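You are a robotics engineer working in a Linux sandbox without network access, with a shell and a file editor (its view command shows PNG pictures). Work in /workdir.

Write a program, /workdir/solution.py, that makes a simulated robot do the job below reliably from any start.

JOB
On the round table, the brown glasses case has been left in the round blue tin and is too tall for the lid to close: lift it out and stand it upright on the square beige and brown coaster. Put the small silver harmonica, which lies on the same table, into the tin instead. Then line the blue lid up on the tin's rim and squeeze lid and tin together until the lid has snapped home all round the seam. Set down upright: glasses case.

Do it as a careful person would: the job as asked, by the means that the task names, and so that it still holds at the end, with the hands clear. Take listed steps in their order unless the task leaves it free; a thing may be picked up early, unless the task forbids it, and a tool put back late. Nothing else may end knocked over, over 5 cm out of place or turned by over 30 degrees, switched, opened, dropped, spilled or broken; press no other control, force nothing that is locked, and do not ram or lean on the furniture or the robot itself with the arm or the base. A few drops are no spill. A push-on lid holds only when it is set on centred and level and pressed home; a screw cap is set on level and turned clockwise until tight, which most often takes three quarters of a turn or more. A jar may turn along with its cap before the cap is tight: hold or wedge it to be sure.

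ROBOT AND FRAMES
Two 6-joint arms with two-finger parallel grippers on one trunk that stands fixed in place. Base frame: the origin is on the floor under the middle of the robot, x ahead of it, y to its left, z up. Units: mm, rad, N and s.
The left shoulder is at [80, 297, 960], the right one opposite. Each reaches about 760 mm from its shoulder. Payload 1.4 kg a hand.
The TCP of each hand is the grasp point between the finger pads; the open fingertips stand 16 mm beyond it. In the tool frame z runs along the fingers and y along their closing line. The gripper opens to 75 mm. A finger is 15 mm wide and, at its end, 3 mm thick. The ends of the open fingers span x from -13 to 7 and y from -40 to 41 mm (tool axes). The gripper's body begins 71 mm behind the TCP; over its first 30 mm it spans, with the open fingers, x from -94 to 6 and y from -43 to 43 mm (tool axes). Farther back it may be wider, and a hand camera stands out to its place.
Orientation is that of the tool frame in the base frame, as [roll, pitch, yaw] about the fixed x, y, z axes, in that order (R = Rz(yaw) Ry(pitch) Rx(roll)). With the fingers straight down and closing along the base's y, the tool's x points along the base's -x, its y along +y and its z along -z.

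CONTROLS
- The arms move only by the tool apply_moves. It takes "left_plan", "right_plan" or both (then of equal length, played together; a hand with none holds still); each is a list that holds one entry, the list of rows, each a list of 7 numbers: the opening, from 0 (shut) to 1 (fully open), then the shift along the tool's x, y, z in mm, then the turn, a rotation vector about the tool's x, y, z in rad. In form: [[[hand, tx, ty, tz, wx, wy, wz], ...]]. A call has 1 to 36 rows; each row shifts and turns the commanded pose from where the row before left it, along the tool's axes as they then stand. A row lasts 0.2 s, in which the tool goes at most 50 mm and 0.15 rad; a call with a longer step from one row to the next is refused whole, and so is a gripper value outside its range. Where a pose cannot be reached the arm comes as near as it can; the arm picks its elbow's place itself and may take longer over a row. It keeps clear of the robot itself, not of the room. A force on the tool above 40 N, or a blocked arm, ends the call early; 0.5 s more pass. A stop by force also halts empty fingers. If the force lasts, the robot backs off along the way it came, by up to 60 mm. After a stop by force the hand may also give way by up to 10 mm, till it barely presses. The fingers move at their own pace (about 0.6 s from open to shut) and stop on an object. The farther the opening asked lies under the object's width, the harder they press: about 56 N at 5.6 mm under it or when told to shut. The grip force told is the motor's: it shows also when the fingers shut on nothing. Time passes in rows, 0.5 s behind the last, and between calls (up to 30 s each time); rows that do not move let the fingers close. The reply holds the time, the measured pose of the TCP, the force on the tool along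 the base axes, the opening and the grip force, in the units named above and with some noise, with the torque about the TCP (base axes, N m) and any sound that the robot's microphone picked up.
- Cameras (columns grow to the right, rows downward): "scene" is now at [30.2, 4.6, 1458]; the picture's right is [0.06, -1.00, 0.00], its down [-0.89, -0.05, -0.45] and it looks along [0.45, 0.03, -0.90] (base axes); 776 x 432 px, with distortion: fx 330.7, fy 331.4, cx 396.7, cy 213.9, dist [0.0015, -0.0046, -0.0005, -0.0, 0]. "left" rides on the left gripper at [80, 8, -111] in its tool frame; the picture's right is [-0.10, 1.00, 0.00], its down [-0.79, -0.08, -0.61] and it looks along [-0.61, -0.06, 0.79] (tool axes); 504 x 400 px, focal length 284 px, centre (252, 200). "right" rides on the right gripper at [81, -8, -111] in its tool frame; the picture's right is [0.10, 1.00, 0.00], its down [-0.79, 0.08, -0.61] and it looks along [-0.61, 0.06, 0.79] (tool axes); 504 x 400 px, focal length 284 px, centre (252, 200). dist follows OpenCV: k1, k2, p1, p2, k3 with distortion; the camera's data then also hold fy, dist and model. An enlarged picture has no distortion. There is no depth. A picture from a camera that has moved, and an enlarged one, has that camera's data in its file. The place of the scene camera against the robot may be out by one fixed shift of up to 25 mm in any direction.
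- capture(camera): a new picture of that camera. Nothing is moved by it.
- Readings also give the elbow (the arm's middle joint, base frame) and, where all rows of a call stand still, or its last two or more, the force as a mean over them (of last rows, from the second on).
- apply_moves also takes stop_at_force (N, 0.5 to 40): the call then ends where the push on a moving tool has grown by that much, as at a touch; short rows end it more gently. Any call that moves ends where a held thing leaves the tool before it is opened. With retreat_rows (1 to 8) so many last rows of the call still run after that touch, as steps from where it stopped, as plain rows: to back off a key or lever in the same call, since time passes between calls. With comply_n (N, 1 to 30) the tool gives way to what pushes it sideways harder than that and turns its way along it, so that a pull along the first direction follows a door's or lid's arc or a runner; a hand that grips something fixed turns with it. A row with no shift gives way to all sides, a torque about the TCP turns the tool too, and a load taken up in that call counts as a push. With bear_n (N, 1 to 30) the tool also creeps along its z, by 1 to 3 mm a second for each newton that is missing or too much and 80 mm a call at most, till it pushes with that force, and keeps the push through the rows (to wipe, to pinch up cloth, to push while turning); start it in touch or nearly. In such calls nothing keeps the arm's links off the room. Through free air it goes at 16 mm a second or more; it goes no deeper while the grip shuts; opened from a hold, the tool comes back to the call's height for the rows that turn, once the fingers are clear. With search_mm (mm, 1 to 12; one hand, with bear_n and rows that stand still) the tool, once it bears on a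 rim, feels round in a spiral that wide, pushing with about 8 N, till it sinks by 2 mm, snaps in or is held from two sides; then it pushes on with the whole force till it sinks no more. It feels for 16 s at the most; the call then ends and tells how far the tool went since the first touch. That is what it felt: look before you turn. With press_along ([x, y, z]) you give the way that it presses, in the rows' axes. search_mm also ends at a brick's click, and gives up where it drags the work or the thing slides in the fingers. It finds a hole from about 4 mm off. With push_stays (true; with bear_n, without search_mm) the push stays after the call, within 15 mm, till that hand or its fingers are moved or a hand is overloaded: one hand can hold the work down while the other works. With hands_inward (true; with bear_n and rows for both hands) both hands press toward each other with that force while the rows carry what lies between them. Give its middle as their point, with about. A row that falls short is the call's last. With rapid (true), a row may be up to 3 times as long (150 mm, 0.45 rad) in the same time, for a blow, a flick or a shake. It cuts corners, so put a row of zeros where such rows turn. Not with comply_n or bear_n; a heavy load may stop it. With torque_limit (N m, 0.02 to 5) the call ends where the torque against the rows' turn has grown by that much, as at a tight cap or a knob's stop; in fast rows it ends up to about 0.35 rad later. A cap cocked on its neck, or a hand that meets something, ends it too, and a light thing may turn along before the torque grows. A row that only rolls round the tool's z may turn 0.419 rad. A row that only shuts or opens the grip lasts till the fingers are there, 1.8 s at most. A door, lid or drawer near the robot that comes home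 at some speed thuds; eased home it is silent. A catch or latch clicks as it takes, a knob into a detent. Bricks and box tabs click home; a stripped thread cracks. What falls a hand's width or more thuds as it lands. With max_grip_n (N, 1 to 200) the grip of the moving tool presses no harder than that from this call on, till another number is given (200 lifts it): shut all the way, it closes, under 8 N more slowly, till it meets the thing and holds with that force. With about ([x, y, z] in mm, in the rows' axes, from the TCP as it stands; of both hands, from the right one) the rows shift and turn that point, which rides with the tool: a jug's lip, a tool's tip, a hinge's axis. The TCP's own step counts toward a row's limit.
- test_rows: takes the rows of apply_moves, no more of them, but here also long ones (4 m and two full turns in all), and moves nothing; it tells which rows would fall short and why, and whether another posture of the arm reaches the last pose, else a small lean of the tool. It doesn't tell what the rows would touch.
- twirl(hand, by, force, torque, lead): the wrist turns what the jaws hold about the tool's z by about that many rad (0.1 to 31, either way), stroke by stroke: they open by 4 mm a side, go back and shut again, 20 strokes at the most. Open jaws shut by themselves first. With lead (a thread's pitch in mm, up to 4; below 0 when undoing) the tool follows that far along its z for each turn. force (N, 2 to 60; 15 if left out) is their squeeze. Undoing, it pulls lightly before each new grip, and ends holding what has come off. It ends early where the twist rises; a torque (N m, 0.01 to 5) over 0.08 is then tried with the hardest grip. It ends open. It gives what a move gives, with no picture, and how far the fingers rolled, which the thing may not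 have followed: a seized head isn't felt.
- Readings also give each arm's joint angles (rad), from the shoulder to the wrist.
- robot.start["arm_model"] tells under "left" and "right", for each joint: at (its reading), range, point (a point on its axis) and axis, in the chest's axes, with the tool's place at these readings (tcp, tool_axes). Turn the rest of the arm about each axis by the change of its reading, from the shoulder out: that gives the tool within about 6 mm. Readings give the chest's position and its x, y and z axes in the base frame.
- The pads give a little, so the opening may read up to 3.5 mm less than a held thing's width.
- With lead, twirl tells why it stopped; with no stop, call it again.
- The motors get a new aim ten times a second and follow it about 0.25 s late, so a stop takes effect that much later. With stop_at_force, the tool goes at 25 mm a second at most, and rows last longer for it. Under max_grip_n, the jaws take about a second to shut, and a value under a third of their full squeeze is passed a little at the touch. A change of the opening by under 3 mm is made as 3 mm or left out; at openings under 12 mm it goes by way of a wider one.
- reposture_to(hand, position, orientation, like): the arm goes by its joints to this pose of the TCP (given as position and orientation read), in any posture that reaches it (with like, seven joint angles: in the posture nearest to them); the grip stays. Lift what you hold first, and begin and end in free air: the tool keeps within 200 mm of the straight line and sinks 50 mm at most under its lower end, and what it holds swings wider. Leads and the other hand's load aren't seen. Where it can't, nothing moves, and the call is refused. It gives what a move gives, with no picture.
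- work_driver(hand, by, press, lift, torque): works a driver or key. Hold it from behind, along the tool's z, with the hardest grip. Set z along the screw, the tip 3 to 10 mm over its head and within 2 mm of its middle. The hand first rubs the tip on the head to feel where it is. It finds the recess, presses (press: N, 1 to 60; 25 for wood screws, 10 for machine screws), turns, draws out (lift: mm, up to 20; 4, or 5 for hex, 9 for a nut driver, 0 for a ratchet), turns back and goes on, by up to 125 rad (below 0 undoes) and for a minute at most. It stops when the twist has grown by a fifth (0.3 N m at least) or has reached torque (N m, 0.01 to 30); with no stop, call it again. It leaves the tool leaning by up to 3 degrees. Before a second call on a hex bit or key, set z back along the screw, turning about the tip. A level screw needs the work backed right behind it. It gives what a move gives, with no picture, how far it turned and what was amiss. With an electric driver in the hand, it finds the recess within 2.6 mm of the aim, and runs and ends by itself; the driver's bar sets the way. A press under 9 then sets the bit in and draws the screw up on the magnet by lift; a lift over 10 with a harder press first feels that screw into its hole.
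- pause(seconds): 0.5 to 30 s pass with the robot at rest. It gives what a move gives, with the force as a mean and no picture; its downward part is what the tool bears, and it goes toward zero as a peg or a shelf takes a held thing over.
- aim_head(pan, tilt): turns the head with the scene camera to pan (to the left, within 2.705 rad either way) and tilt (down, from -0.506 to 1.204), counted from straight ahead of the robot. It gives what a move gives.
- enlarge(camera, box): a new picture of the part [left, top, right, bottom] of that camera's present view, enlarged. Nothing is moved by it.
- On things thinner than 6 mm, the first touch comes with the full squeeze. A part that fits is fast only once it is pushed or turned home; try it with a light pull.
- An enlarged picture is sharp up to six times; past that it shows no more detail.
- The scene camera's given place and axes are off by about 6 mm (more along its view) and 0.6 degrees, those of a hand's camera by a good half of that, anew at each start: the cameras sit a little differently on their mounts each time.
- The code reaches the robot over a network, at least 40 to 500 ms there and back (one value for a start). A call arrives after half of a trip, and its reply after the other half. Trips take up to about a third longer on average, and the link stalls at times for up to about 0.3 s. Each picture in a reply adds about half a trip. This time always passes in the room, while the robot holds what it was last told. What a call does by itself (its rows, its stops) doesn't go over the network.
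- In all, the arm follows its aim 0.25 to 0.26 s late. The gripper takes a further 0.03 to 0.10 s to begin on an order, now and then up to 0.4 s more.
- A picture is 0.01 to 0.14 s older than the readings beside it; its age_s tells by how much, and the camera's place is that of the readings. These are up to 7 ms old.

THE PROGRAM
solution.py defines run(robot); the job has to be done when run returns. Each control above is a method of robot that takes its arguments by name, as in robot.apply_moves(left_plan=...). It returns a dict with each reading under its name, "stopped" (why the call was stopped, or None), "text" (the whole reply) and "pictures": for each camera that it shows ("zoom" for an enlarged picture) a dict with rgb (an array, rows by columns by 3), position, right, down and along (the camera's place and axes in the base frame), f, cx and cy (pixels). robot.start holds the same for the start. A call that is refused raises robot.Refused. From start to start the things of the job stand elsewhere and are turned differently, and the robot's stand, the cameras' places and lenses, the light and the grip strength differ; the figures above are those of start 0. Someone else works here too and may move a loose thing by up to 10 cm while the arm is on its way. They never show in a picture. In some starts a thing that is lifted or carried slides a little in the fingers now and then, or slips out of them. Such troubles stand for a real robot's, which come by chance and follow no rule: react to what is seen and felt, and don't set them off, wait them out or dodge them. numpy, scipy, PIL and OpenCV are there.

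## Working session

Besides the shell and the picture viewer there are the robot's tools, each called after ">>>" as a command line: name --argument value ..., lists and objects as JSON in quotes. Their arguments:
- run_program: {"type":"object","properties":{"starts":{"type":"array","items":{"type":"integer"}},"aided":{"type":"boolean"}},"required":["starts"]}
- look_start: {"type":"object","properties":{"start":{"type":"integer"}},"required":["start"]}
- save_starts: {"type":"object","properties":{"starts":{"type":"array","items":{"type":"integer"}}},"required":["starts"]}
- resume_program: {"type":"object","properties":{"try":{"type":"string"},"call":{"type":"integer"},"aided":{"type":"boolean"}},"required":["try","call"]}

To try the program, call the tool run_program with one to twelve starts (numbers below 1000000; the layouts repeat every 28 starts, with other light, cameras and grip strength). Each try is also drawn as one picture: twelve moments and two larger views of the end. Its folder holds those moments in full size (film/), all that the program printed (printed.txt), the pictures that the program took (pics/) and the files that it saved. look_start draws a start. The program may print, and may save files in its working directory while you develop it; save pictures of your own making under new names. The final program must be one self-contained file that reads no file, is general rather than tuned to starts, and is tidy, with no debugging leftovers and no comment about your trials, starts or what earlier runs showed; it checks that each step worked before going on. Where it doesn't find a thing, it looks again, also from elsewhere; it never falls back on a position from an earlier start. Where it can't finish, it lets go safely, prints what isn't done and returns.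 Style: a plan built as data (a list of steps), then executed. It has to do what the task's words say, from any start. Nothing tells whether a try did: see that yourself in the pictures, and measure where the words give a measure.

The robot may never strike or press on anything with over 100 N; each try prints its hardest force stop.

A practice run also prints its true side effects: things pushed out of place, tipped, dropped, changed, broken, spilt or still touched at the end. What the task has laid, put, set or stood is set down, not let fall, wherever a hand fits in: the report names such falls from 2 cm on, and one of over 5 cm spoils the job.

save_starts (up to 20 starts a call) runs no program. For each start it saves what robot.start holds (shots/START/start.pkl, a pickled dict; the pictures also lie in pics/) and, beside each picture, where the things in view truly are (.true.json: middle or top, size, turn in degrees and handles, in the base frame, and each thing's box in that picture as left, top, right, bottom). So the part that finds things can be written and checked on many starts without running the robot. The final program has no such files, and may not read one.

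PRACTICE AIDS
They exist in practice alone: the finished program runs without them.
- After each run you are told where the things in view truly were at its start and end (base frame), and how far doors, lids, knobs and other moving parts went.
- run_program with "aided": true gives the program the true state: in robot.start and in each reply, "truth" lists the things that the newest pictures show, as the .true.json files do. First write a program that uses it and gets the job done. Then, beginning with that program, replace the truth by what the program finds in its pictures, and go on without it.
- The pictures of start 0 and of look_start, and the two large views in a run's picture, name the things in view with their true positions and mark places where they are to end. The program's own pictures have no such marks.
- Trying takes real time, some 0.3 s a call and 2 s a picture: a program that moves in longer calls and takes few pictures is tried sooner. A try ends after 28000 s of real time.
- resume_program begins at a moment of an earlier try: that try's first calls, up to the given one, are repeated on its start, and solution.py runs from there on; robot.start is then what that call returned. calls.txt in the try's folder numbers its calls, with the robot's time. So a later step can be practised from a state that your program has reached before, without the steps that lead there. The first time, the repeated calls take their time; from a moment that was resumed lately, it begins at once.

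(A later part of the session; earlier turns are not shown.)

```bash
cd /workdir/dev && cat p4_job.py
```

```text
# ---------------------------------------------------------------------------- planning

# How a thing is taken: the finger gaps to choose from, the fingertips' height over its foot, the height from which
# the hand comes down on it and how exactly; then the choices of the hand's heading, of its place along the thing,
# of its tilt, and of its twist against the thing, which the shutting fingers turn into line (angles in degrees).
Handling = namedtuple("Handling", "gaps tips hover tolerance headings offsets tilts twists")
HANDLING = {
    "case": Handling((74, 60), 42.0, 60, 4.5, (0, 180), [0], range(0, 41, 5), [0]),
    "harmonica": Handling((74, 58, 44), 4.5, 30, 3.5,
                          (0, 180), range(-40, 41, 10), range(-10, 51, 5), range(-30, 31, 10)),
    "lid": Handling([50], LID_TOP + 3.5, 25, 2.5, range(0, 360, 15), [0], range(0, 31, 5), [0]),
}
RELEASE_GAP = 24

# A way to move a thing: the hand's pose in the thing's frame and its finger gap as it takes hold, that pose
# once the thing lies square in the fingers, and the thing's goal in the frame of a landmark.
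Transfer = namedtuple("Transfer", "cost hand hold gap settled landmark goal")

# Goals in their landmark's frame, each with what it costs to choose it.
COASTER_GOALS = [(standing(COASTER_HEIGHT * UP, yaw * DEG), 0) for yaw in range(0, 360, 90)]
FLOOR_GOALS = [(standing(TIN_FLOOR * UP, yaw * DEG) @ frame((shift, 0, 0)), 0.1 * abs(shift))
               for yaw in range(0, 360, 30) for shift in (-18, 0, 18)]
SEAT_GOALS = [(standing(LID_SEAT * UP, yaw * DEG), 0) for yaw in range(0, 360, 15)]
LID_SPOTS = [standing((LID_TOP - 1) * UP, yaw * DEG) @ frame((0, 58, 0)) for yaw in range(0, 360, 20)]
HALF_TURN = standing((0, 0, 0), np.pi)


def holds(name, gap):
    """Ways to take hold of a thing, each as taken and as settled in the fingers, with its awkwardness."""
    how = HANDLING[name]
    yaw, offset, tilt, twist = (grid.ravel() for grid in np.meshgrid(how.headings, how.offsets, how.tilts, how.twists))
    taken, settled = (hand_pose((0, 0, 0), heading * DEG, tilt * DEG) for heading in (yaw + twist, yaw))
    for poses in (taken, settled):
        lowest = carried(poses, FINGER_END)[..., 2].min(1)
        poses[:, :3, 3] = np.outer(offset, [1, 0, 0]) - 8 * FLAT * poses[:, :3, 2] + np.outer(how.tips - lowest, UP)
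    spare = gap - GRIP_WIDTHS[name] / np.cos(twist * DEG) - 35 * np.tan(np.abs(twist) * DEG)
    cost = 0.02 * (offset ** 2 + twist ** 2 + 0.6 * tilt ** 2) + 0.3 * np.abs([offset, twist, tilt]).sum(0)
    return taken, settled, np.where(spare > 15, cost + np.maximum(26 - spare, 0), np.inf)


def difficulty(hand, poses, gap, name):
    """What it costs to bring a hand to each of these poses at a thing; infinite where it cannot be done."""
    reach, room, roll = np.minimum(hand.leeway(poses), hand.leeway(shifted(poses, 60 * UP)))
    rows = (reach > 0) & (room > 8) & (np.abs(roll) < WRIST_ROLL)
    strain = np.sum(np.maximum([49 - reach, 42 - room], 0) ** 2, axis=0) / 18 + 6 * roll ** 2
    cost = np.where(rows, strain, np.inf)
    if rows.any():
        points, radii = skin(gap)
        gone = [name, "case"] if hand.table.near("case", "tin", TIN_RADIUS) else [name]
        below, beside, clutter = np.min(hand.table.clearance(carried(poses[rows], points), gone) - radii, axis=-1)
        tightness = 2.5 * np.maximum(16 - np.minimum(beside, clutter), 0) + 150 * (clutter < 3)
        cost[rows] += np.where((below < 0) | (beside < 3), np.inf, tightness)
    return cost


def plan_transfer(hands, name, pose, landmark, goals):
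    """The easiest way to move a thing from a pose to one of the goals; None if there is none."""
    best, release = None, GRIP_WIDTHS[name] + RELEASE_GAP
    for hand, gap in product(hands, HANDLING[name].gaps):
        taken, settled, cost = holds(name, gap)
        rows = np.isfinite(cost)
        cost[rows] += difficulty(hand, pose @ taken[rows], gap, name)
        for goal, extra in goals:
            rows = [k for k in np.argsort(cost)[:60] if cost[k] + extra < (best.cost if best else np.inf)]
            if not rows:
                continue
            arrivals = hand.table.poses[landmark] @ goal @ settled[rows]
            total = cost[rows] + extra + difficulty(hand, arrivals, release, name)
            if total.min() < (best.cost if best else np.inf):
                k = rows[np.argmin(total)]
                best = Transfer(total.min(), hand, taken[k], gap, settled[k], landmark, goal)
    return best


# ---------------------------------------------------------------------------- the job

HEAD_AIMS = [(0.25, 1.05), (0.0, 0.95), (0.5, 0.95), (0.25, 1.2), (-0.3, 1.05)]
EASY = 35
GREATEST_SLIDE = 14
HOOK_TIP = 7 * DEG
PRESSES = (12, 22, 30)


class Job:
    def __init__(self, robot):
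        self.table = Table(robot)
        self.hands = [Hand(robot, side, self.table) for side in ("left", "right")]

    # -------- taking stock

    def survey(self):
        """With the hands out of the way, find every thing anew."""
        table = self.table
        for hand in self.hands:
            hand.park()
        if "table" not in table.poses and not any(table.find_table(*aim) for aim in HEAD_AIMS):
            table.poses = {}
            raise Trouble("the table with the tin and its lid is not to be seen")
        missing = table.survey()
        self.report(missing)  # DEV
        for hand in self.hands:
            if missing or not hand.calibrated:
                missing = self.look_over_table(hand, missing)
        if missing:
            raise Trouble("not found: " + ", ".join(missing))

    def look_over_table(self, hand, names):
        """Let a hand measure its pose over the table and look for things; gives those that are still missing."""
        table = self.table
        bearing = hand.bearing(table.place("table"))
        lookout = apply(standing(SHOULDERS[hand.side] * FLAT, bearing), (370, 0, table.level + 235))
        hand.opening = 1.0
        hand.move(hand_pose(lookout, bearing, -6 * DEG))
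        hand.look()
        for name in names:
            view, camera = hand.picture(), hand.pose @ hand.mount
            table.note(name, table.sweep(name, view, camera, hand.blind_spots([(view, camera)])))
        hand.park()
        return [name for name in names if name not in table.poses]

    def case_is_on_coaster(self):
        return self.table.near("case", "coaster", 14)

    def harmonica_is_in_tin(self):
        return self.table.near("harmonica", "tin", TIN_RADIUS - 30)

    def harmonica_is_in_reach(self):
        """Whether one hand can put it into the tin with ease, or as well as it ever will."""
        if self.harmonica_is_in_tin():
            return True
        way = self.plan("harmonica", "tin", FLOOR_GOALS)
        return way is not None and (way.cost < EASY or self.table.near("harmonica", "lid", LID_RADIUS))

    def lid_is_home(self):
        return self.table.near("lid", "tin", 8) and self.table.lid_has_snapped

    # -------- handling

    def plan(self, name, landmark, goals):
        return plan_transfer(self.hands, name, self.table.poses[name], landmark, goals)

    def approach(self, hand, landmark, goal, heights, tolerance, look):
        """Bring the hand's grip down over a goal in a landmark's frame, measuring and correcting at each height."""
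        hand.travel(shifted(self.table.poses[landmark] @ goal, heights[0] * UP) @ inv(hand.grip))
        aim = look(landmark) @ goal
        for height in heights:
            allowed = tolerance + (height - heights[-1]) / 12
            for _ in range(3):
                miss = change_between(hand.pose @ hand.grip, shifted(aim, height * UP))
                if is_small(miss * [1, 1, 0.8 if height == 0 else 0.3, 1, 1, 1], allowed):
                    break
                hand.reach(shifted(aim, height * UP) @ inv(hand.grip), allowed, step=15)
                aim = look(landmark) @ goal
            if norm(FLAT * (hand.pose @ hand.grip - aim)[:3, 3]) > allowed + 5:
                raise Trouble(f"the {hand.side} hand does not get to the {landmark}")
        return aim

    def pick(self, name, way):
        """Shut the fingers on a thing, and note how it lies in them."""
        hand, how = way.hand, HANDLING[name]
        hand.grip, hand.opening = inv(way.hold), way.gap / FULL_GAP
        pose = self.approach(hand, name, np.eye(4), (how.hover, 0), how.tolerance, hand.look)
        hand.set_gap(0)
        if abs(hand.gap - GRIP_WIDTHS[name]) > 8:
            raise Trouble(f"the fingers did not shut on the {name}")
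        del self.table.poses[name]
        miss = change_between(hand.grip, inv(hand.pose) @ pose)
        hand.load, hand.grip = name, nudged(inv(way.settled), miss * [1, 0, 1, 0, 1, 0])

    def set_down(self, hand, pose):
        """Lower the load until a surface holds it up, let go and draw back."""
        goal = pose @ inv(hand.grip)
        hand.move(shifted(goal, UP), step=5)
        for _ in range(5):
            height = hand.pose[2, 3]
            hand.move(shifted(hand.pose, -4 * UP), step=3)
            if height - hand.pose[2, 3] < 1.5 or hand.pose[2, 3] < goal[2, 3] - 6:
                break
        self.release(hand, pose)
        hand.move(shifted(hand.pose, 75 * UP), step=20)

    def release(self, hand, pose):
        """Open the fingers round the load, which stays at this pose."""
        name, hand.load = hand.load, None
        self.table.poses[name] = pose
        hand.set_gap(GRIP_WIDTHS[name] + RELEASE_GAP)

    @contextmanager
    def holding(self, name, way):
        """Pick a thing up; if what follows goes wrong, put it back where it was."""
        if way is None:
            raise Trouble(f"there is no way to move the {name}")
        hand = way.hand
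        self.pick(name, way)
        origin, error = hand.pose @ hand.grip, hand.error
        try:
            yield hand
        except Trouble:
            if hand.load:
                above = shifted(origin, 20 * UP) @ inv(hand.grip)
                hand.travel(above)
                hand.error = error
                hand.reach(above, 4, step=20)
                self.set_down(hand, origin)
            raise

    def transfer(self, name, way):
        with self.holding(name, way) as hand:
            if name == "case":
                hand.rise(shifted(self.table.poses[way.landmark] @ way.goal, 45 * UP) @ inv(hand.grip))
                if hand.gauge_case(hand.picture()) > GREATEST_SLIDE:
                    raise Trouble("the case has slid too far down in the fingers to be carried")
            self.set_down(hand, self.approach(hand, way.landmark, way.goal, (45, 15), 3.5, hand.look))

    def let_go(self):
        """Open any fingers that are still shut after a step has gone wrong."""
        for hand in self.hands:
            if hand.opening == 0:
                hand.load = None
                hand.set_gap(hand.gap + RELEASE_GAP)

    # -------- the steps

    def fetch_harmonica(self):
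        """Lay the harmonica on the lid, at a spot from which a hand can take it on into the tin."""
        goals = []
        for spot in LID_SPOTS:
            onward = plan_transfer(self.hands, "harmonica", self.table.poses["lid"] @ spot, "tin", FLOOR_GOALS)
            if onward:
                goals += [(spot, onward.cost), (spot @ HALF_TURN, onward.cost)]
        self.transfer("harmonica", self.plan("harmonica", "lid", goals))

    def stand_case(self):
        self.transfer("case", self.plan("case", "coaster", COASTER_GOALS))

    def stow_harmonica(self):
        self.transfer("harmonica", self.plan("harmonica", "tin", FLOOR_GOALS))

    def close_tin(self):
        """Seat the lid, then squeeze it onto the tin, which the table backs, harder and harder until it snaps."""
        way = self.plan("lid", "tin", SEAT_GOALS)
        with self.holding("lid", way) as hand:
            if not any(self.seat_lid(hand, way.goal) for _ in range(4)):
                raise Trouble("the lid does not go over the rim")
        self.release(hand, self.table.poses["tin"] @ way.goal)
        for force in PRESSES:
            hand.play(np.zeros((16, 6)), bear_n=force)
            if self.table.lid_has_snapped:
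                break
        hand.move(shifted(hand.pose, 75 * UP), step=20)

    def seat_lid(self, hand, goal):
        """Hook the near edge of the tipped lid over the rim, slide it up to the wall and let the far edge down."""
        poses = self.table.poses
        ahead = -unit(FLAT * (poses["tin"] @ goal @ inv(hand.grip))[:3, 0])

        def lid_at(shift, height, tip):
            return nudged(poses["tin"] @ goal, np.r_[shift * ahead + height * UP, tip * np.cross(ahead, UP)])

        self.approach(hand, "tin", inv(poses["tin"]) @ lid_at(-10, 0, HOOK_TIP), (48, 33), 2.5, hand.gauge_lid)
        for shift, height, tip in ((-8, 18, HOOK_TIP), (5, 17, HOOK_TIP), (2, -2, 0)):
            hand.move(lid_at(shift, height, tip) @ inv(hand.grip), step=3)
            hand.gauge_lid("tin")
        off = change_between(lid_at(0, 0, 0), hand.pose @ hand.grip)
        return self.table.lid_has_snapped or (norm(off[:2]) < 5 and off[2] < 7 and norm(off[3:5]) < 3 * DEG)


Step = namedtuple("Step", "title is_done action")
PLAN = [
    Step("bring the harmonica within easy reach of the tin", Job.harmonica_is_in_reach, Job.fetch_harmonica),
    Step("stand the glasses case on the coaster", Job.case_is_on_coaster, Job.stand_case),
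    Step("lay the harmonica in the tin", Job.harmonica_is_in_tin, Job.stow_harmonica),
    Step("line the lid up and press it home", Job.lid_is_home, Job.close_tin),
]
ROUNDS = 20


def run(robot):
    """Look at the table, do the first step that is not done, and look again, until none is left."""
    job, left_to_do = Job(robot), PLAN
    for rounds_left in range(ROUNDS, -1, -1):
        try:
            job.let_go()
            job.survey()
            left_to_do = [step for step in PLAN if not step.is_done(job)]
            if not left_to_do or not rounds_left:
                break
            print("Next:", left_to_do[0].title)
            left_to_do[0].action(job)
        except (Trouble, robot.Refused) as trouble:
            print("Trouble:", trouble)
    print("Not done: " + "; ".join(step.title for step in left_to_do) if left_to_do else "The job is done.")
```

```bash
cd /workdir/dev && cat p3_hand.py
```

```text
# ---------------------------------------------------------------------------- the hands

SHOULDERS = {"left": np.array([60.0, 300.0, 960.0]), "right": np.array([60.0, -300.0, 960.0])}
PARKED = {"left": (250, 420, 1020), "right": (260, -210, 980)}
FINGERS_DOWN = np.diag([-1.0, 1.0, -1.0])
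GRIP_WIDTHS = {"case": CASE_SIZE[1], "harmonica": HARMONICA_SIZE[1], "lid": KNOB_WIDTH}
PLANAR = np.eye(6)[[0, 1, 5]]

# The arm: its last links, its limits, and how far each joint's command turns before the joint follows.
TOOL_OFFSET, TOOL_LENGTH, WRIST_LINK, SHOULDER_OFFSET = 44.4, 166.0, 74.0, 20.0
WRIST_REACH, WRIST_ROLL = 513.0, 1.95
CHEST_FRONT, INWARD_SWING = 180.0, 64 * DEG
JOINT_LAG = np.array([0.2, 0.8, 0.0, 0.2, 0.1, 0.25, 0.1]) * DEG

# The room to leave on the way, in the order of Table.clearance, and the outline points that fix a hand's pose.
PASSING_ROOM = (35, 35, 12)
ENOUGH_POINTS = 14

# The gripper in the tool frame: a finger (y counted from its inner face), the body, the camera on its arm.
FINGER_END = np.array([(6, 0, 16), (-6, 0, 16), (6, 3, 16), (-6, 3, 16)], float)
FINGER_ROOT = np.array([(6, 0, -58), (-60, 0, -58), (6, 27, -58), (-60, 27, -58)], float)
BODY = np.array([(x, y, z) for x in np.linspace(6, -94, 6) for y in np.linspace(-43, 43, 5) for z in (-71, -101)])
CAMERA_ARM = np.linspace((89, 0, -123), (10, 0, -135), 4)


def hand_pose(position, yaw=0.0, tilt=0.0, roll=0.0):
    """Fingers down, leaning by tilt toward the direction yaw and by roll to the left of it."""
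    angles = np.stack(np.broadcast_arrays(yaw, roll, -np.asarray(tilt)), axis=-1)
    result = np.tile(np.eye(4), angles.shape[:-1] + (1, 1))
    result[..., :3, :3] = Rotation.from_euler("ZXY", angles).as_matrix() @ FINGERS_DOWN
    result[..., :3, 3] = position
    return result


def fingers(gap):
    """Points along the edges of each finger, in the tool frame."""
    points = np.linspace(FINGER_END, FINGER_ROOT, 5).reshape(-1, 3) + [0, gap / 2, 0]
    return [points, points * [1, -1, 1]]


def skin(gap):
    """Balls that stand for the gripper: their middles in the tool frame and their radii."""
    parts = [np.vstack(fingers(gap)), BODY[::2], CAMERA_ARM[:1], CAMERA_ARM[1:]]
    return np.vstack(parts), np.repeat([0.0, 6.0, 26.0, 16.0], [len(points) for points in parts])


def carried(poses, points):
    """The places of points that ride with each of many poses."""
    return points @ np.swapaxes(poses[..., :3, :3], -1, -2) + poses[..., None, :3, 3]


class Hand:
    """One arm with its gripper and camera.

    Its poses are true ones, on the map of the table: the reading nudged by an error that the camera
    measures, and whose covariance, the doubt, grows with each move. The camera's mount and the grip,
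    which is the frame of the thing to be handled, are given in the tool frame.
    """

    def __init__(self, robot, side, table):
        self.robot, self.side, self.table = robot, side, table
        self.reply = robot.start
        self.opening, self.lag = 1.0, 0 * JOINT_LAG
        self.error, self.doubt = np.zeros(6), spread(16, 3.5 * DEG)
        self.mount = inv(self.reading) @ View(robot.start["pictures"][side]).camera
        self.calibrated = False
        self.load, self.grip = None, np.eye(4)

    @property
    def reading(self):
        axes = Rotation.from_euler("xyz", self.reply[self.side + "_orientation"]).as_matrix()
        return frame(self.reply[self.side + "_position"], axes)

    @property
    def pose(self):
        return nudged(self.reading, self.error)

    @property
    def gap(self):
        return self.reply[self.side + "_finger_gap"]

    @property
    def angles(self):
        return np.array(self.reply[self.side + "_joint angles"])

    def bearing(self, position):
        """The direction from the shoulder to a position."""
        way = position - SHOULDERS[self.side]
        return np.arctan2(way[1], way[0])

    def leeway(self, poses):
        """For many poses: the reach that the arm has left, its room before the chest and the wrist's roll."""
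        poses, shoulder = nudged(poses, -self.error), SHOULDERS[self.side]
        across, along = poses[..., :3, 0], poses[..., :3, 2]
        knuckle = poses[..., :3, 3] - TOOL_OFFSET * across - TOOL_LENGTH * along - shoulder
        outward = unit(knuckle * FLAT)
        sideways = np.cross(UP, outward)
        link = unit(along - sideways * np.sum(along * sideways, axis=-1, keepdims=True))
        axis = np.cross(link, sideways)
        roll = np.arctan2(np.sum(across * np.cross(axis, along), axis=-1), -np.sum(across * axis, axis=-1))
        wrist = knuckle - WRIST_LINK * link
        swing = -np.sign(shoulder[1]) * np.arctan2(outward[..., 1], outward[..., 0])
        rear = np.minimum(wrist[..., 0] + shoulder[0], carried(poses, CAMERA_ARM[:1])[..., 0, 0])
        room = np.minimum(rear - CHEST_FRONT, 400 * (INWARD_SWING - swing))
        return np.array([WRIST_REACH - norm(wrist - SHOULDER_OFFSET * outward, axis=-1), room, roll])

    # -------- moving

    def coordinates(self, pose):
        """Position, yaw, tilt and roll, with the yaw counted the way the wrist can turn."""
        yaw, roll, pitch = Rotation.from_matrix(pose[:3, :3] @ FINGERS_DOWN).as_euler("ZXY")
        bearing = self.bearing(pose[:3, 3])
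        return np.r_[pose[:3, 3], bearing + (yaw - bearing + np.pi) % (2 * np.pi) - np.pi, -pitch, roll]

    def path(self, start, end, step):
        """Poses from start to end that ease in and out, no more than step apart."""
        start, end = self.coordinates(start), self.coordinates(end)
        count = int(np.pi / 2 * max(norm((end - start)[:3]) / step, np.abs(end - start)[3:].sum() / 0.14)) + 4
        points = start + np.outer(np.sin(np.linspace(0, np.pi / 2, count + 1)) ** 2, end - start)
        return hand_pose(points[:, :3], *points[:, 3:].T)

    def slopes(self):
        """How the TCP shifts and turns with each joint."""
        model = self.robot.start["arm_model"][self.side]
        link, points, axes = np.eye(4), [], []
        for point, axis, angle in zip(np.array(model["point"]), np.array(model["axis"]), self.angles - model["at"]):
            points.append(apply(link, point))
            axes.append(link[:3, :3] @ axis)
            link = link @ frame(point, turn(axis * angle)) @ frame(-point)
        return np.c_[np.cross(axes, apply(link, model["tcp"]) - points), axes].T

    def play(self, rows, **options):
        """Run rows of shifts and turns, and see to it that they ran through with the load still held."""
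        before, angles = self.reading, self.angles
        for first in range(0, len(rows), 36):
            plan = [[self.opening, *map(float, row)] for row in rows[first:first + 36]]
            try:
                self.reply = self.robot.apply_moves(**{self.side + "_plan": [plan]}, **options)
            except self.robot.Refused as refusal:
                raise Trouble(f"a move was refused ({refusal})") from refusal
            for sound in re.findall("snap|pop", str(self.reply.get("heard"))):
                self.table.lid_has_snapped = sound == "snap"
            if self.reply["stopped"] or "out of reach" in self.reply["text"]:
                break
        change = change_between(before, self.reading)
        way = min(norm(change[:3]) / 200 + norm(change[3:]), 1.2)
        self.error = self.error + np.r_[np.cross(self.error[3:], 150 * (self.reading - before)[:3, 2]), 0, 0, 0]
        self.doubt = self.doubt + spread(0.8 + 3.5 * way, (0.25 + 0.7 * way) * DEG)
        self.lag = np.clip(self.lag + 2 * (self.angles - angles), -JOINT_LAG, JOINT_LAG)
        if self.load and self.gap < GRIP_WIDTHS[self.load] / 2:
            lost, self.load = self.load, None
            raise Trouble(f"the {lost} slipped out of the fingers")
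        if self.reply["stopped"]:
            self.lag *= 0
            raise Trouble(f"the {self.side} arm was stopped ({self.reply['stopped']})")

    def move(self, pose, step=None):
        """Go straight to a pose. Joints that have to turn back first take up their lag."""
        goal, slopes = nudged(pose, -self.error), self.slopes()
        path = self.path(self.reading, goal, step or (30.0 if self.load else 45.0))
        weights = np.repeat([1.0, 200.0], 3)
        change = change_between(self.reading, goal)
        wanted = np.linalg.lstsq(slopes * weights[:, None], change * weights, rcond=0.02)[0]
        lag = np.clip(self.lag + 5 * wanted, -JOINT_LAG, JOINT_LAG)
        path[1:] = [nudged(point, slopes @ (lag - self.lag)) for point in path[1:]]
        self.lag = lag
        self.play([change_between(np.eye(4), inv(a) @ b) for a, b in zip(path, path[1:])])

    def reach(self, pose, tolerance, step=None):
        """Go to a pose, and make up for what the soft joints miss it by."""
        for _ in range(3):
            self.move(pose, step)
            if is_small(change_between(self.pose, pose), tolerance):
                break
            if norm(self.reply[self.side + "_contact_force"]) > 20:
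                raise Trouble(f"the {self.side} hand meets something")
            step = 5.0

    def rise(self, goal):
        """Rise as far as needed to pass over everything on the way to a goal; gives the end of that way."""
        points, radii = skin(self.gap)
        if self.load:
            corners = apply(self.grip, SOLIDS[self.load])
            points, radii = np.vstack([points, corners]), np.r_[radii, np.zeros(len(corners))]
        for level in self.table.level + np.arange(40, 301, 10):
            start, end = (shifted(pose, max(level - pose[2, 3], 0) * UP) for pose in (self.pose, goal))
            room = np.min(self.table.clearance(carried(self.path(start, end, 20), points)) - radii, axis=(1, 2))
            if np.all(room > PASSING_ROOM):
                break
        if start[2, 3] - self.pose[2, 3] > 5:
            self.reach(start, 10)
        return end

    def travel(self, goal):
        """Go over everything to the goal or to above it, round the chest if that is in the way."""
        end = self.rise(goal)
        self.move(end)
        if "robot's body" in self.reply["text"]:
            self.move(shifted(self.pose, (50, 0, 20)))
            self.move(end)

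    def set_gap(self, gap):
        self.opening = float(np.clip(gap / FULL_GAP, 0, 1))
        self.play(np.zeros((2, 6)))

    def park(self):
        """Leave the table and the head camera's view of it."""
        goal = nudged(hand_pose(PARKED[self.side]), self.error)
        if norm((goal - self.pose)[:3, 3]) > 30:
            (self.move if self.table.free_width is None else self.travel)(goal)
        if norm((goal - self.pose)[:3, 3]) > 70:
            raise Trouble(f"the {self.side} hand does not get clear of the table")

    # -------- seeing

    def calibrate(self):
        """Correct the camera's place on the gripper by where it sees the open fingertips."""
        u, v = View(self.robot.start["pictures"][self.side]).pixels(apply(inv(self.mount), [-8, 0, 0]))
        box = [int(u - 125), int(v - 95), int(u + 125), int(v + 95)]
        view = View(self.robot.enlarge(camera=self.side, box=box)["pictures"]["zoom"])
        mount = inv(self.reading) @ view.camera
        fit = search(lambda x: [Sighting("fingers", view, nudged(mount, x), np.eye(4))],
                     np.zeros(6), spread(3.5, 0.3 * DEG), draws=1000)
        if share(fit, "fingers") > 0.75:
            self.mount, self.calibrated = nudged(self.mount, fit.values), True

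    def blind_spots(self, views):
        """A test for the points that other things, the gripper and its load hide; views are pairs with cameras."""
        covered = {}
        for view, camera in views:
            seen = inv(camera) @ self.pose
            gripper = np.any([view.mask(apply(seen, part), 5) for part in fingers(self.gap) + [BODY]], axis=0)
            load = view.mask(apply(seen @ self.grip, SOLIDS[self.load]), 4) if self.load else False
            covered[view] = gripper, gripper | load

        def hidden(sighting, points):
            view = sighting.view
            u, v = np.clip(view.pixels(apply(inv(sighting.camera), points)), 0, view.size - 1).astype(int).T
            return covered[view][sighting.name != self.load][v, u] | self.table.hidden(sighting, points)

        return hidden

    def picture(self):
        return View(self.robot.capture(camera=self.side)["pictures"][self.side])

    def locate(self, view, doubt):
        """Fit the hand's error to a picture, with each thing free to lie a little off its place on the map."""
        reading, poses = self.reading, self.table.poses
        hidden = self.blind_spots([(view, self.pose @ self.mount)])

        def as_mapped(x):
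            return [Sighting(name, view, nudged(reading, x) @ self.mount, pose) for name, pose in poses.items()]

        def loosened(x):
            return [sighting._replace(pose=nudged(sighting.pose, x[..., 6 + 3 * k:9 + 3 * k] @ PLANAR))
                    for k, sighting in enumerate(as_mapped(x[..., :6]))]

        rough = search(as_mapped, self.error, doubt, hidden)
        slack = np.ravel([(LOOKS[name].slack, LOOKS[name].slack, 2.5 * DEG) for name in poses])
        fit = refine(loosened, np.r_[self.error, 0 * slack], block_diag(doubt, np.diag(slack ** 2)),
                     np.r_[rough.values, 0 * slack], (10, 6, 4, 3, 3), hidden)
        self.debug(view, loosened(fit.values), fit, hidden)  # DEV
        return fit, {sighting.name: sighting.pose for sighting in loosened(fit.values)}

    def look(self, target=None):
        """Measure where the hand truly is; gives the target's pose as seen from here, if it is still in its place."""
        if not self.calibrated and self.opening == 1:
            self.calibrate()
        view = self.picture()
        if self.load == "case":
            self.gauge_case(view)
        fit, poses = self.locate(view, self.doubt)
        if sum(fit.matched.values()) < 0.65 * sum(fit.visible.values()):
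            fit, poses = self.locate(view, self.doubt + spread(7, 2 * DEG))
        borne_out = [name for name in fit.visible if share(fit, name) >= 0.8 * LOOKS[name].proof]
        if target not in borne_out and fit.visible.get(target, 0) >= ENOUGH_POINTS:
            raise Trouble(f"the {target} is not where it was")
        if sum(fit.matched[name] for name in borne_out) >= ENOUGH_POINTS:
            self.error, self.doubt = fit.values[:6], fit.covariance[:6, :6]
            return poses.get(target)
        if target is None:
            raise Trouble(f"the {self.side} hand's camera does not recognise the table")
        return self.table.poses[target]

    def gauge_case(self, view):
        """Measure and note how far the held case has slid down in the fingers."""
        camera, held = self.pose @ self.mount, self.pose @ self.grip
        guesses = [shifted(held, -slide * UP) for slide in range(0, 49, 12)]
        found = self.table.best_of("case", view, camera, guesses, spread((2, 2, 5), 2 * DEG), (12, *NARROWING),
                                   self.blind_spots([(view, camera)]))
        slide = 0.0 if found is None else held[2, 3] - found[2, 3]
        print("    case slide", found is not None and round(slide, 1))  # DEV
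        if slide > 4:
            self.grip = inv(self.pose) @ shifted(held, -slide * UP)
        return slide

    def gauge_lid(self, target):
        """Measure the held lid with both cameras, in the fingers and against the target; gives the target's pose."""
        reading, grip, head, below = self.reading, self.grip, self.table.camera, self.table.poses[target]
        near, far = self.picture(), self.table.picture(below[:3, 3] + 70 * UP, LOOKS[target].reach + 15)
        hidden = self.blind_spots([(near, self.pose @ self.mount), (far, head)])

        def model(x):
            hand = nudged(reading, x[..., :6])
            lid = hand @ nudged(np.eye(4), x[..., 6:12]) @ grip
            return [Sighting("lid", near, hand @ self.mount, lid), Sighting("lid", far, head, lid),
                    Sighting(target, far, head, nudged(below, x[..., 12:] @ PLANAR[:2]))]

        doubt = block_diag(self.doubt + spread(1, 0.3 * DEG), spread(1.5, 2.5 * DEG), 3.0 ** 2 * np.eye(2))
        fit = search(model, np.r_[self.error, np.zeros(8)], doubt, hidden, draws=1500)
        self.debug(near, model(fit.values), fit, hidden, far)  # DEV
        for name in ("lid", target):
            if share(fit, name) < 0.8 * LOOKS[name].proof:
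                raise Trouble(f"the {name} is not seen where it should be")
        self.error, self.doubt = fit.values[:6], fit.covariance[:6, :6]
        self.grip = nudged(np.eye(4), fit.values[6:12]) @ grip
        self.table.poses[target] = model(fit.values)[-1].pose
        return self.table.poses[target]
```

```bash
cd /workdir/dev && cat p2_scene.py
```

```text
# ---------------------------------------------------------------------------- the table

# Half the width that a close look takes in, the turn after which a thing looks the same,
# the part of its outline that has to be matched, and how far it may lie from its place on the map.
Look = namedtuple("Look", "reach symmetry proof slack")
LOOKS = {"table": Look(300, 0, 0.4, 6.0), "lid": Look(120, 0, 0.6, 2.0), "tin": Look(130, 0, 0.6, 2.0),
         "coaster": Look(90, np.pi / 2, 0.55, 2.0), "case": Look(100, np.pi, 0.58, 3.0),
         "harmonica": Look(90, np.pi, 0.55, 2.5)}
THINGS = ("lid", "tin", "coaster", "case", "harmonica")
CLUTTER_HEIGHT = 150.0


def box_corners(size):
    return np.array([(x, y, z) for x in (-0.5, 0.5) for y in (-0.5, 0.5) for z in (0, 1)]) * size


def drum(radius, height):
    return np.vstack([radius * compass(36), radius * compass(36) + UP * height])


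SOLIDS = {"table": drum(TABLE_RADIUS - 8, 0), "lid": drum(LID_RADIUS, LID_TOP), "tin": drum(TIN_RADIUS, TIN_HEIGHT),
          "coaster": box_corners([94, 94, COASTER_HEIGHT]), "case": box_corners(CASE_SIZE),
          "harmonica": box_corners(HARMONICA_SIZE)}

# The radius and height of the cylinder behind which a thing hides others.
SCREENS = {"tin": (TIN_RADIUS + 1, TIN_HEIGHT + 1), "case": (34, 88), "lid": (LID_RADIUS, LID_TOP)}


def behind_cylinder(eye, points, foot, radius, height, hollow=False):
    """Which points an upright cylinder (or only its wall) hides from the eye."""
    rays = eye - points
    start = points[:, :2] - foot[:2]
    a, b = np.sum(rays[:, :2] ** 2, axis=1) + 1e-9, np.sum(start * rays[:, :2], axis=1)
    root = b ** 2 - a * (np.sum(start ** 2, axis=1) - radius ** 2)
    enter, leave = ((-b + sign * np.sqrt(np.maximum(root, 0))) / a for sign in (-1, 1))
    first = np.where(enter > 0, enter, leave if hollow else 0)
    low, high = (points[:, 2] + part * rays[:, 2] - foot[2] for part in (first, leave))
    return (root > 0) & (leave > 0) & (first < 1) & (low < height) & (high > 0)


def outside(*excesses):
    """The signed distance from a solid, given by how far a point exceeds each of its bounds."""
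    excesses = np.array(excesses)
    return norm(np.maximum(excesses, 0), axis=0) + np.minimum(excesses.max(0), 0)


class Table:
    """The map: where the things are, as seen by the head camera."""

    def __init__(self, robot):
        self.robot = robot
        self.lens = robot.start["pictures"]["scene"]
        self.camera = None
        self.poses = {}
        self.overview, self.free_width = None, None
        self.lid_has_snapped = False

    @property
    def level(self):
        return self.poses["table"][2, 3]

    def place(self, name):
        return self.poses[name][:3, 3].copy()

    def is_on(self, pose, other, distance):
        return other in self.poses and norm(FLAT * (pose[:3, 3] - self.place(other))) < distance

    def near(self, name, other, distance):
        return name in self.poses and self.is_on(self.poses[name], other, distance)

    # -------- what is in the way

    def hidden(self, sighting, points):
        """Which points of a sighted thing lie behind another thing, or are blue against the blue tin."""
        eye = sighting.camera[:3, 3]
        result = np.zeros(len(points), bool)
        for name, (radius, height) in SCREENS.items():
            if name in self.poses and name != sighting.name:
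                result |= behind_cylinder(eye, points, self.place(name), radius, height, hollow=name == "tin")
        if sighting.name == "table" and self.free_width is not None:
            result |= self.width_at(points) < 15
        if sighting.name == "lid" and "tin" in self.poses:
            foot = self.place("tin")
            beyond = eye + (points - eye) * ((foot[2] - eye[2]) / (points[:, 2:] - eye[2]))
            result |= behind_cylinder(eye, beyond, foot, TIN_RADIUS + 2, TIN_HEIGHT + 1, hollow=True)
        return result

    def map_clutter(self):
        """Mark what is neither a known thing nor of the table's colour, glare allowed for."""
        view = self.overview
        masks = {name: view.mask(apply(inv(self.camera) @ pose, SOLIDS[name]), 4) for name, pose in self.poses.items()}
        top = masks.pop("table")
        known = np.any(list(masks.values()), axis=0)
        tint, light = (cv2.medianBlur(view.channels[name], 5) for name in ("blue", "light"))
        tint, light = (values - np.median(values[top & ~known]) for values in (tint, light))
        odd = ((tint > 0.33) | ((light > 0.27) & (tint < 0.03))) & ~known
        odd = cv2.morphologyEx(odd.astype(np.uint8), cv2.MORPH_OPEN, np.ones((13, 13)))
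        odd = cv2.morphologyEx(odd, cv2.MORPH_CLOSE, np.ones((21, 21)))
        pixel = norm(self.place("table") - self.camera[:3, 3]) / view.focal
        free, within = (cv2.distanceTransform(mask, cv2.DIST_L2, 3) for mask in (1 - odd, odd))
        self.free_width = pixel * (free - within)

    def width_at(self, points):
        """How far from any clutter the head camera sees these points."""
        pixels = np.clip(self.overview.pixels(apply(inv(self.camera), points)), 0, self.overview.size - 1).astype(int)
        return self.free_width[pixels[..., 1], pixels[..., 0]]

    def clutter_distance(self, points):
        """Clutter stands on the table, so it shows both at a point in it and at the foot of that point."""
        local = points - self.place("table")
        return np.max([self.width_at(points), self.width_at(points * FLAT + UP * self.level),
                       norm(local[..., :2], axis=-1) - TABLE_RADIUS, local[..., 2] - CLUTTER_HEIGHT], axis=0)

    def clearance(self, points, without=()):
        """How far points are from the surfaces that things lie on, from things that stand up, and from clutter."""
        below, beside = [points[..., 2] - self.level], [np.full(points.shape[:-1], np.inf)]
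        for name in set(self.poses) - {"table", *without}:
            x, y, z = np.moveaxis(apply(inv(self.poses[name]), points), -1, 0)
            radius = np.hypot(x, y)
            if name == "tin":
                below.append(outside(radius - TIN_RADIUS, z - TIN_FLOOR))
                beside.append(outside(np.abs(radius - TIN_RADIUS) - 1, z - TIN_HEIGHT))
            elif name == "lid":
                below.append(outside(radius - LID_RADIUS, z - LID_TOP))
                beside.append(outside(radius - KNOB_WIDTH / 2, z - LID_HEIGHT))
            else:
                length, width, height = SOLIDS[name].max(0)
                distance = outside(np.abs(x) - length, np.abs(y) - width, z - height)
                (below if name == "coaster" else beside).append(distance)
        return np.min(below, axis=0), np.min(beside, axis=0), self.clutter_distance(points)

    # -------- finding things

    def picture(self, middle, reach):
        """An enlarged picture from the head camera of what lies within reach of middle."""
        x, y, depth = apply(inv(self.camera), middle)
        centre = np.array([self.lens["cx"], self.lens["cy"]]) + self.lens["f"] * np.array([x, y]) / depth
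        half = self.lens["f"] * reach / depth
        size = self.lens["rgb"].shape[1::-1]
        box = np.r_[np.clip(centre - half, 0, size), np.clip(centre + half, 0, size)]
        return View(self.robot.enlarge(camera="scene", box=[int(v) for v in box])["pictures"]["zoom"])

    def candidates(self, name, view, camera, middle, reach, count=4):
        """The likeliest places of a thing standing on the level of middle, within reach of it."""
        step = 5.0 * norm(middle - camera[:3, 3]) / view.focal
        line = np.arange(-reach, reach + 1, max(step, 4.0))
        shifts = np.array([(x, y) for x in line for y in line if np.hypot(x, y) <= reach])
        symmetry = LOOKS[name].symmetry
        best, yaws = np.zeros(len(shifts)), np.zeros(len(shifts))
        for yaw in np.arange(0, symmetry or 0.1, 7.5 * DEG):
            pose = standing(middle, yaw)
            seen = np.tile(inv(camera) @ pose, (len(shifts), 1, 1))
            seen[:, :3, 3] += shifts @ camera[:2, :3]
            edges = [edge._replace(points=edge.points[::2], tangents=edge.tangents[::2])
                     for edge in OUTLINES[name](apply(inv(pose), camera[:3, 3])) if len(edge.points)]
            scores = np.hstack([view.support(seen, edge) for edge in edges]).mean(1)
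            yaws[scores > best] = yaw
            best = np.maximum(best, scores)
        result = []
        for _ in range(count):
            k = np.argmax(best)
            result.append(standing(middle + np.r_[shifts[k], 0], yaws[k]))
            best[norm(shifts - shifts[k], axis=1) < 25] = -1
        return result

    def best_of(self, name, view, camera, guesses, doubt=None, reaches=NARROWING, hidden=None):
        """Fit a thing from several guesses, by default upright on their level; gives None if none is borne out."""
        if doubt is None:
            doubt = spread(8 * FLAT, UP * (8 * DEG if LOOKS[name].symmetry else 0))
        best, most = None, 10
        for guess in guesses:
            fit = refine(lambda x: [Sighting(name, view, camera, nudged(guess, x))],
                         np.zeros(6), doubt, np.zeros(6), reaches, hidden or self.hidden)
            pose, score = nudged(guess, fit.values), fit.matched.get(name, 0) * share(fit, name)
            has_colour = name != "case" or view.is_brown(inv(camera) @ pose)
            if share(fit, name) >= LOOKS[name].proof and has_colour and score > most:
                best, most = pose, score
        return best

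    def note(self, name, pose):
        """Put a thing on the map if it has been found; tells whether it has."""
        if pose is not None:
            self.poses[name] = pose
        return pose is not None

    def find_table(self, pan, tilt):
        """Find the table by the lid and the tin, and set the head camera's frame square with it."""
        self.robot.aim_head(pan=pan, tilt=tilt)
        width, height = self.lens["rgb"].shape[1::-1]
        box = [int(v) for v in (0.2 * width, 0.15 * height, 0.8 * width, 0.85 * height)]
        view = View(self.robot.enlarge(camera="scene", box=box)["pictures"]["zoom"])
        self.camera, self.poses = view.camera, {}
        eye, ahead = self.camera[:3, 3], self.camera[:3, 2]
        middles = [eye + ahead * (level - eye[2]) / ahead[2] for level in (580, 660, 740)]
        guesses = [guess for middle in middles for guess in self.candidates("lid", view, self.camera, middle, 400, 2)]
        if not self.note("lid", self.best_of("lid", view, self.camera, guesses, spread(30, 0))):
            return False
        for name, reach in (("tin", 420), ("table", 260)):
            guesses = self.candidates(name, view, self.camera, self.place("lid"), reach)
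            if not self.note(name, self.best_of(name, view, self.camera, guesses)):
                return False
        self.square_up()
        return True

    def square_up(self):
        """Correct the camera's frame so that the tin and the lid stand on one level plane."""
        views = {name: self.picture(self.place(name) + 30 * UP, LOOKS[name].reach) for name in ("tin", "lid")}
        poses, pivot = dict(self.poses), frame(self.place("table"))

        def model(x):
            camera = nudged(pivot, x[..., :6]) @ inv(pivot) @ self.camera
            return [Sighting(name, views[name], camera, nudged(poses[name], x[..., 6 * k:6 * k + 6]))
                    for k, name in enumerate(views, 1)]

        doubt = np.r_[np.diag(spread(8 * UP, 0.6 * DEG * FLAT)), np.tile(np.diag(spread(5 * FLAT, 0)), 2)]
        values = refine(model, np.zeros(18), np.diag(doubt), np.zeros(18), hidden=self.hidden).values
        for sighting in model(values):
            self.poses[sighting.name] = sighting.pose
        self.camera = sighting.camera

    def supports(self, name):
        """Where a thing may stand: the middle of each surface and how far that reaches."""
        raised = {"case": [("tin", TIN_FLOOR, 70), ("coaster", COASTER_HEIGHT, 50)],
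                  "harmonica": [("tin", TIN_FLOOR, 75), ("lid", LID_TOP - 1.5, 85)],
                  "lid": [("tin", LID_SEAT, 20)]}.get(name, [])
        return [(self.place("table"), TABLE_RADIUS - 25)] + [
            (self.place(other) + height * UP, reach) for other, height, reach in raised if other in self.poses]

    def level_at(self, name, position):
        """The height of the surface on which a thing at this position stands."""
        return max((middle[2] for middle, reach in self.supports(name) if norm((position - middle)[:2]) < reach + 15),
                   default=self.level)

    def sweep(self, name, view, camera, hidden=None):
        """Look for a thing all over the table in one view."""
        guesses = [guess for middle, reach in self.supports(name)
                   for guess in self.candidates(name, view, camera, middle, reach)
                   if abs(self.level_at(name, guess[:3, 3]) - middle[2]) < 1
                   and not (name == "harmonica" and self.is_on(guess, "coaster", COASTER_FACE / 2))]
        return self.best_of(name, view, camera, guesses, hidden=hidden)

    def confirm(self, name, guess):
        """Take a close look at where a thing should be, and note its pose if it is there."""
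        if guess is None:
            return False
        guess = standing(guess[:3, 3] * FLAT + UP * self.level_at(name, guess[:3, 3]), yaw_of(guess))
        view = self.picture(guess[:3, 3] + 30 * UP, LOOKS[name].reach)
        guesses = [guess @ frame((shift, 0, 0)) for shift in ((0, -14, 14, -28, 28) if name == "harmonica" else [0])]
        return self.note(name, self.best_of(name, view, self.camera, guesses, reaches=(14, 10, 6, 4, 3, 3)))

    def survey(self):
        """Find every thing anew; gives the names of those that the head camera does not see."""
        self.overview = self.picture(self.place("table"), LOOKS["table"].reach)
        was_in_tin = self.near("harmonica", "tin", TIN_RADIUS)
        for name in THINGS:
            if name == "harmonica" and was_in_tin and self.near("lid", "tin", TIN_RADIUS):
                self.poses[name] = shifted(self.poses["tin"], TIN_FLOOR * UP)
            elif not self.confirm(name, self.poses.pop(name, None)):
                self.confirm(name, self.sweep(name, self.overview, self.camera))
        self.map_clutter()
        return [name for name in THINGS if name not in self.poses]
```

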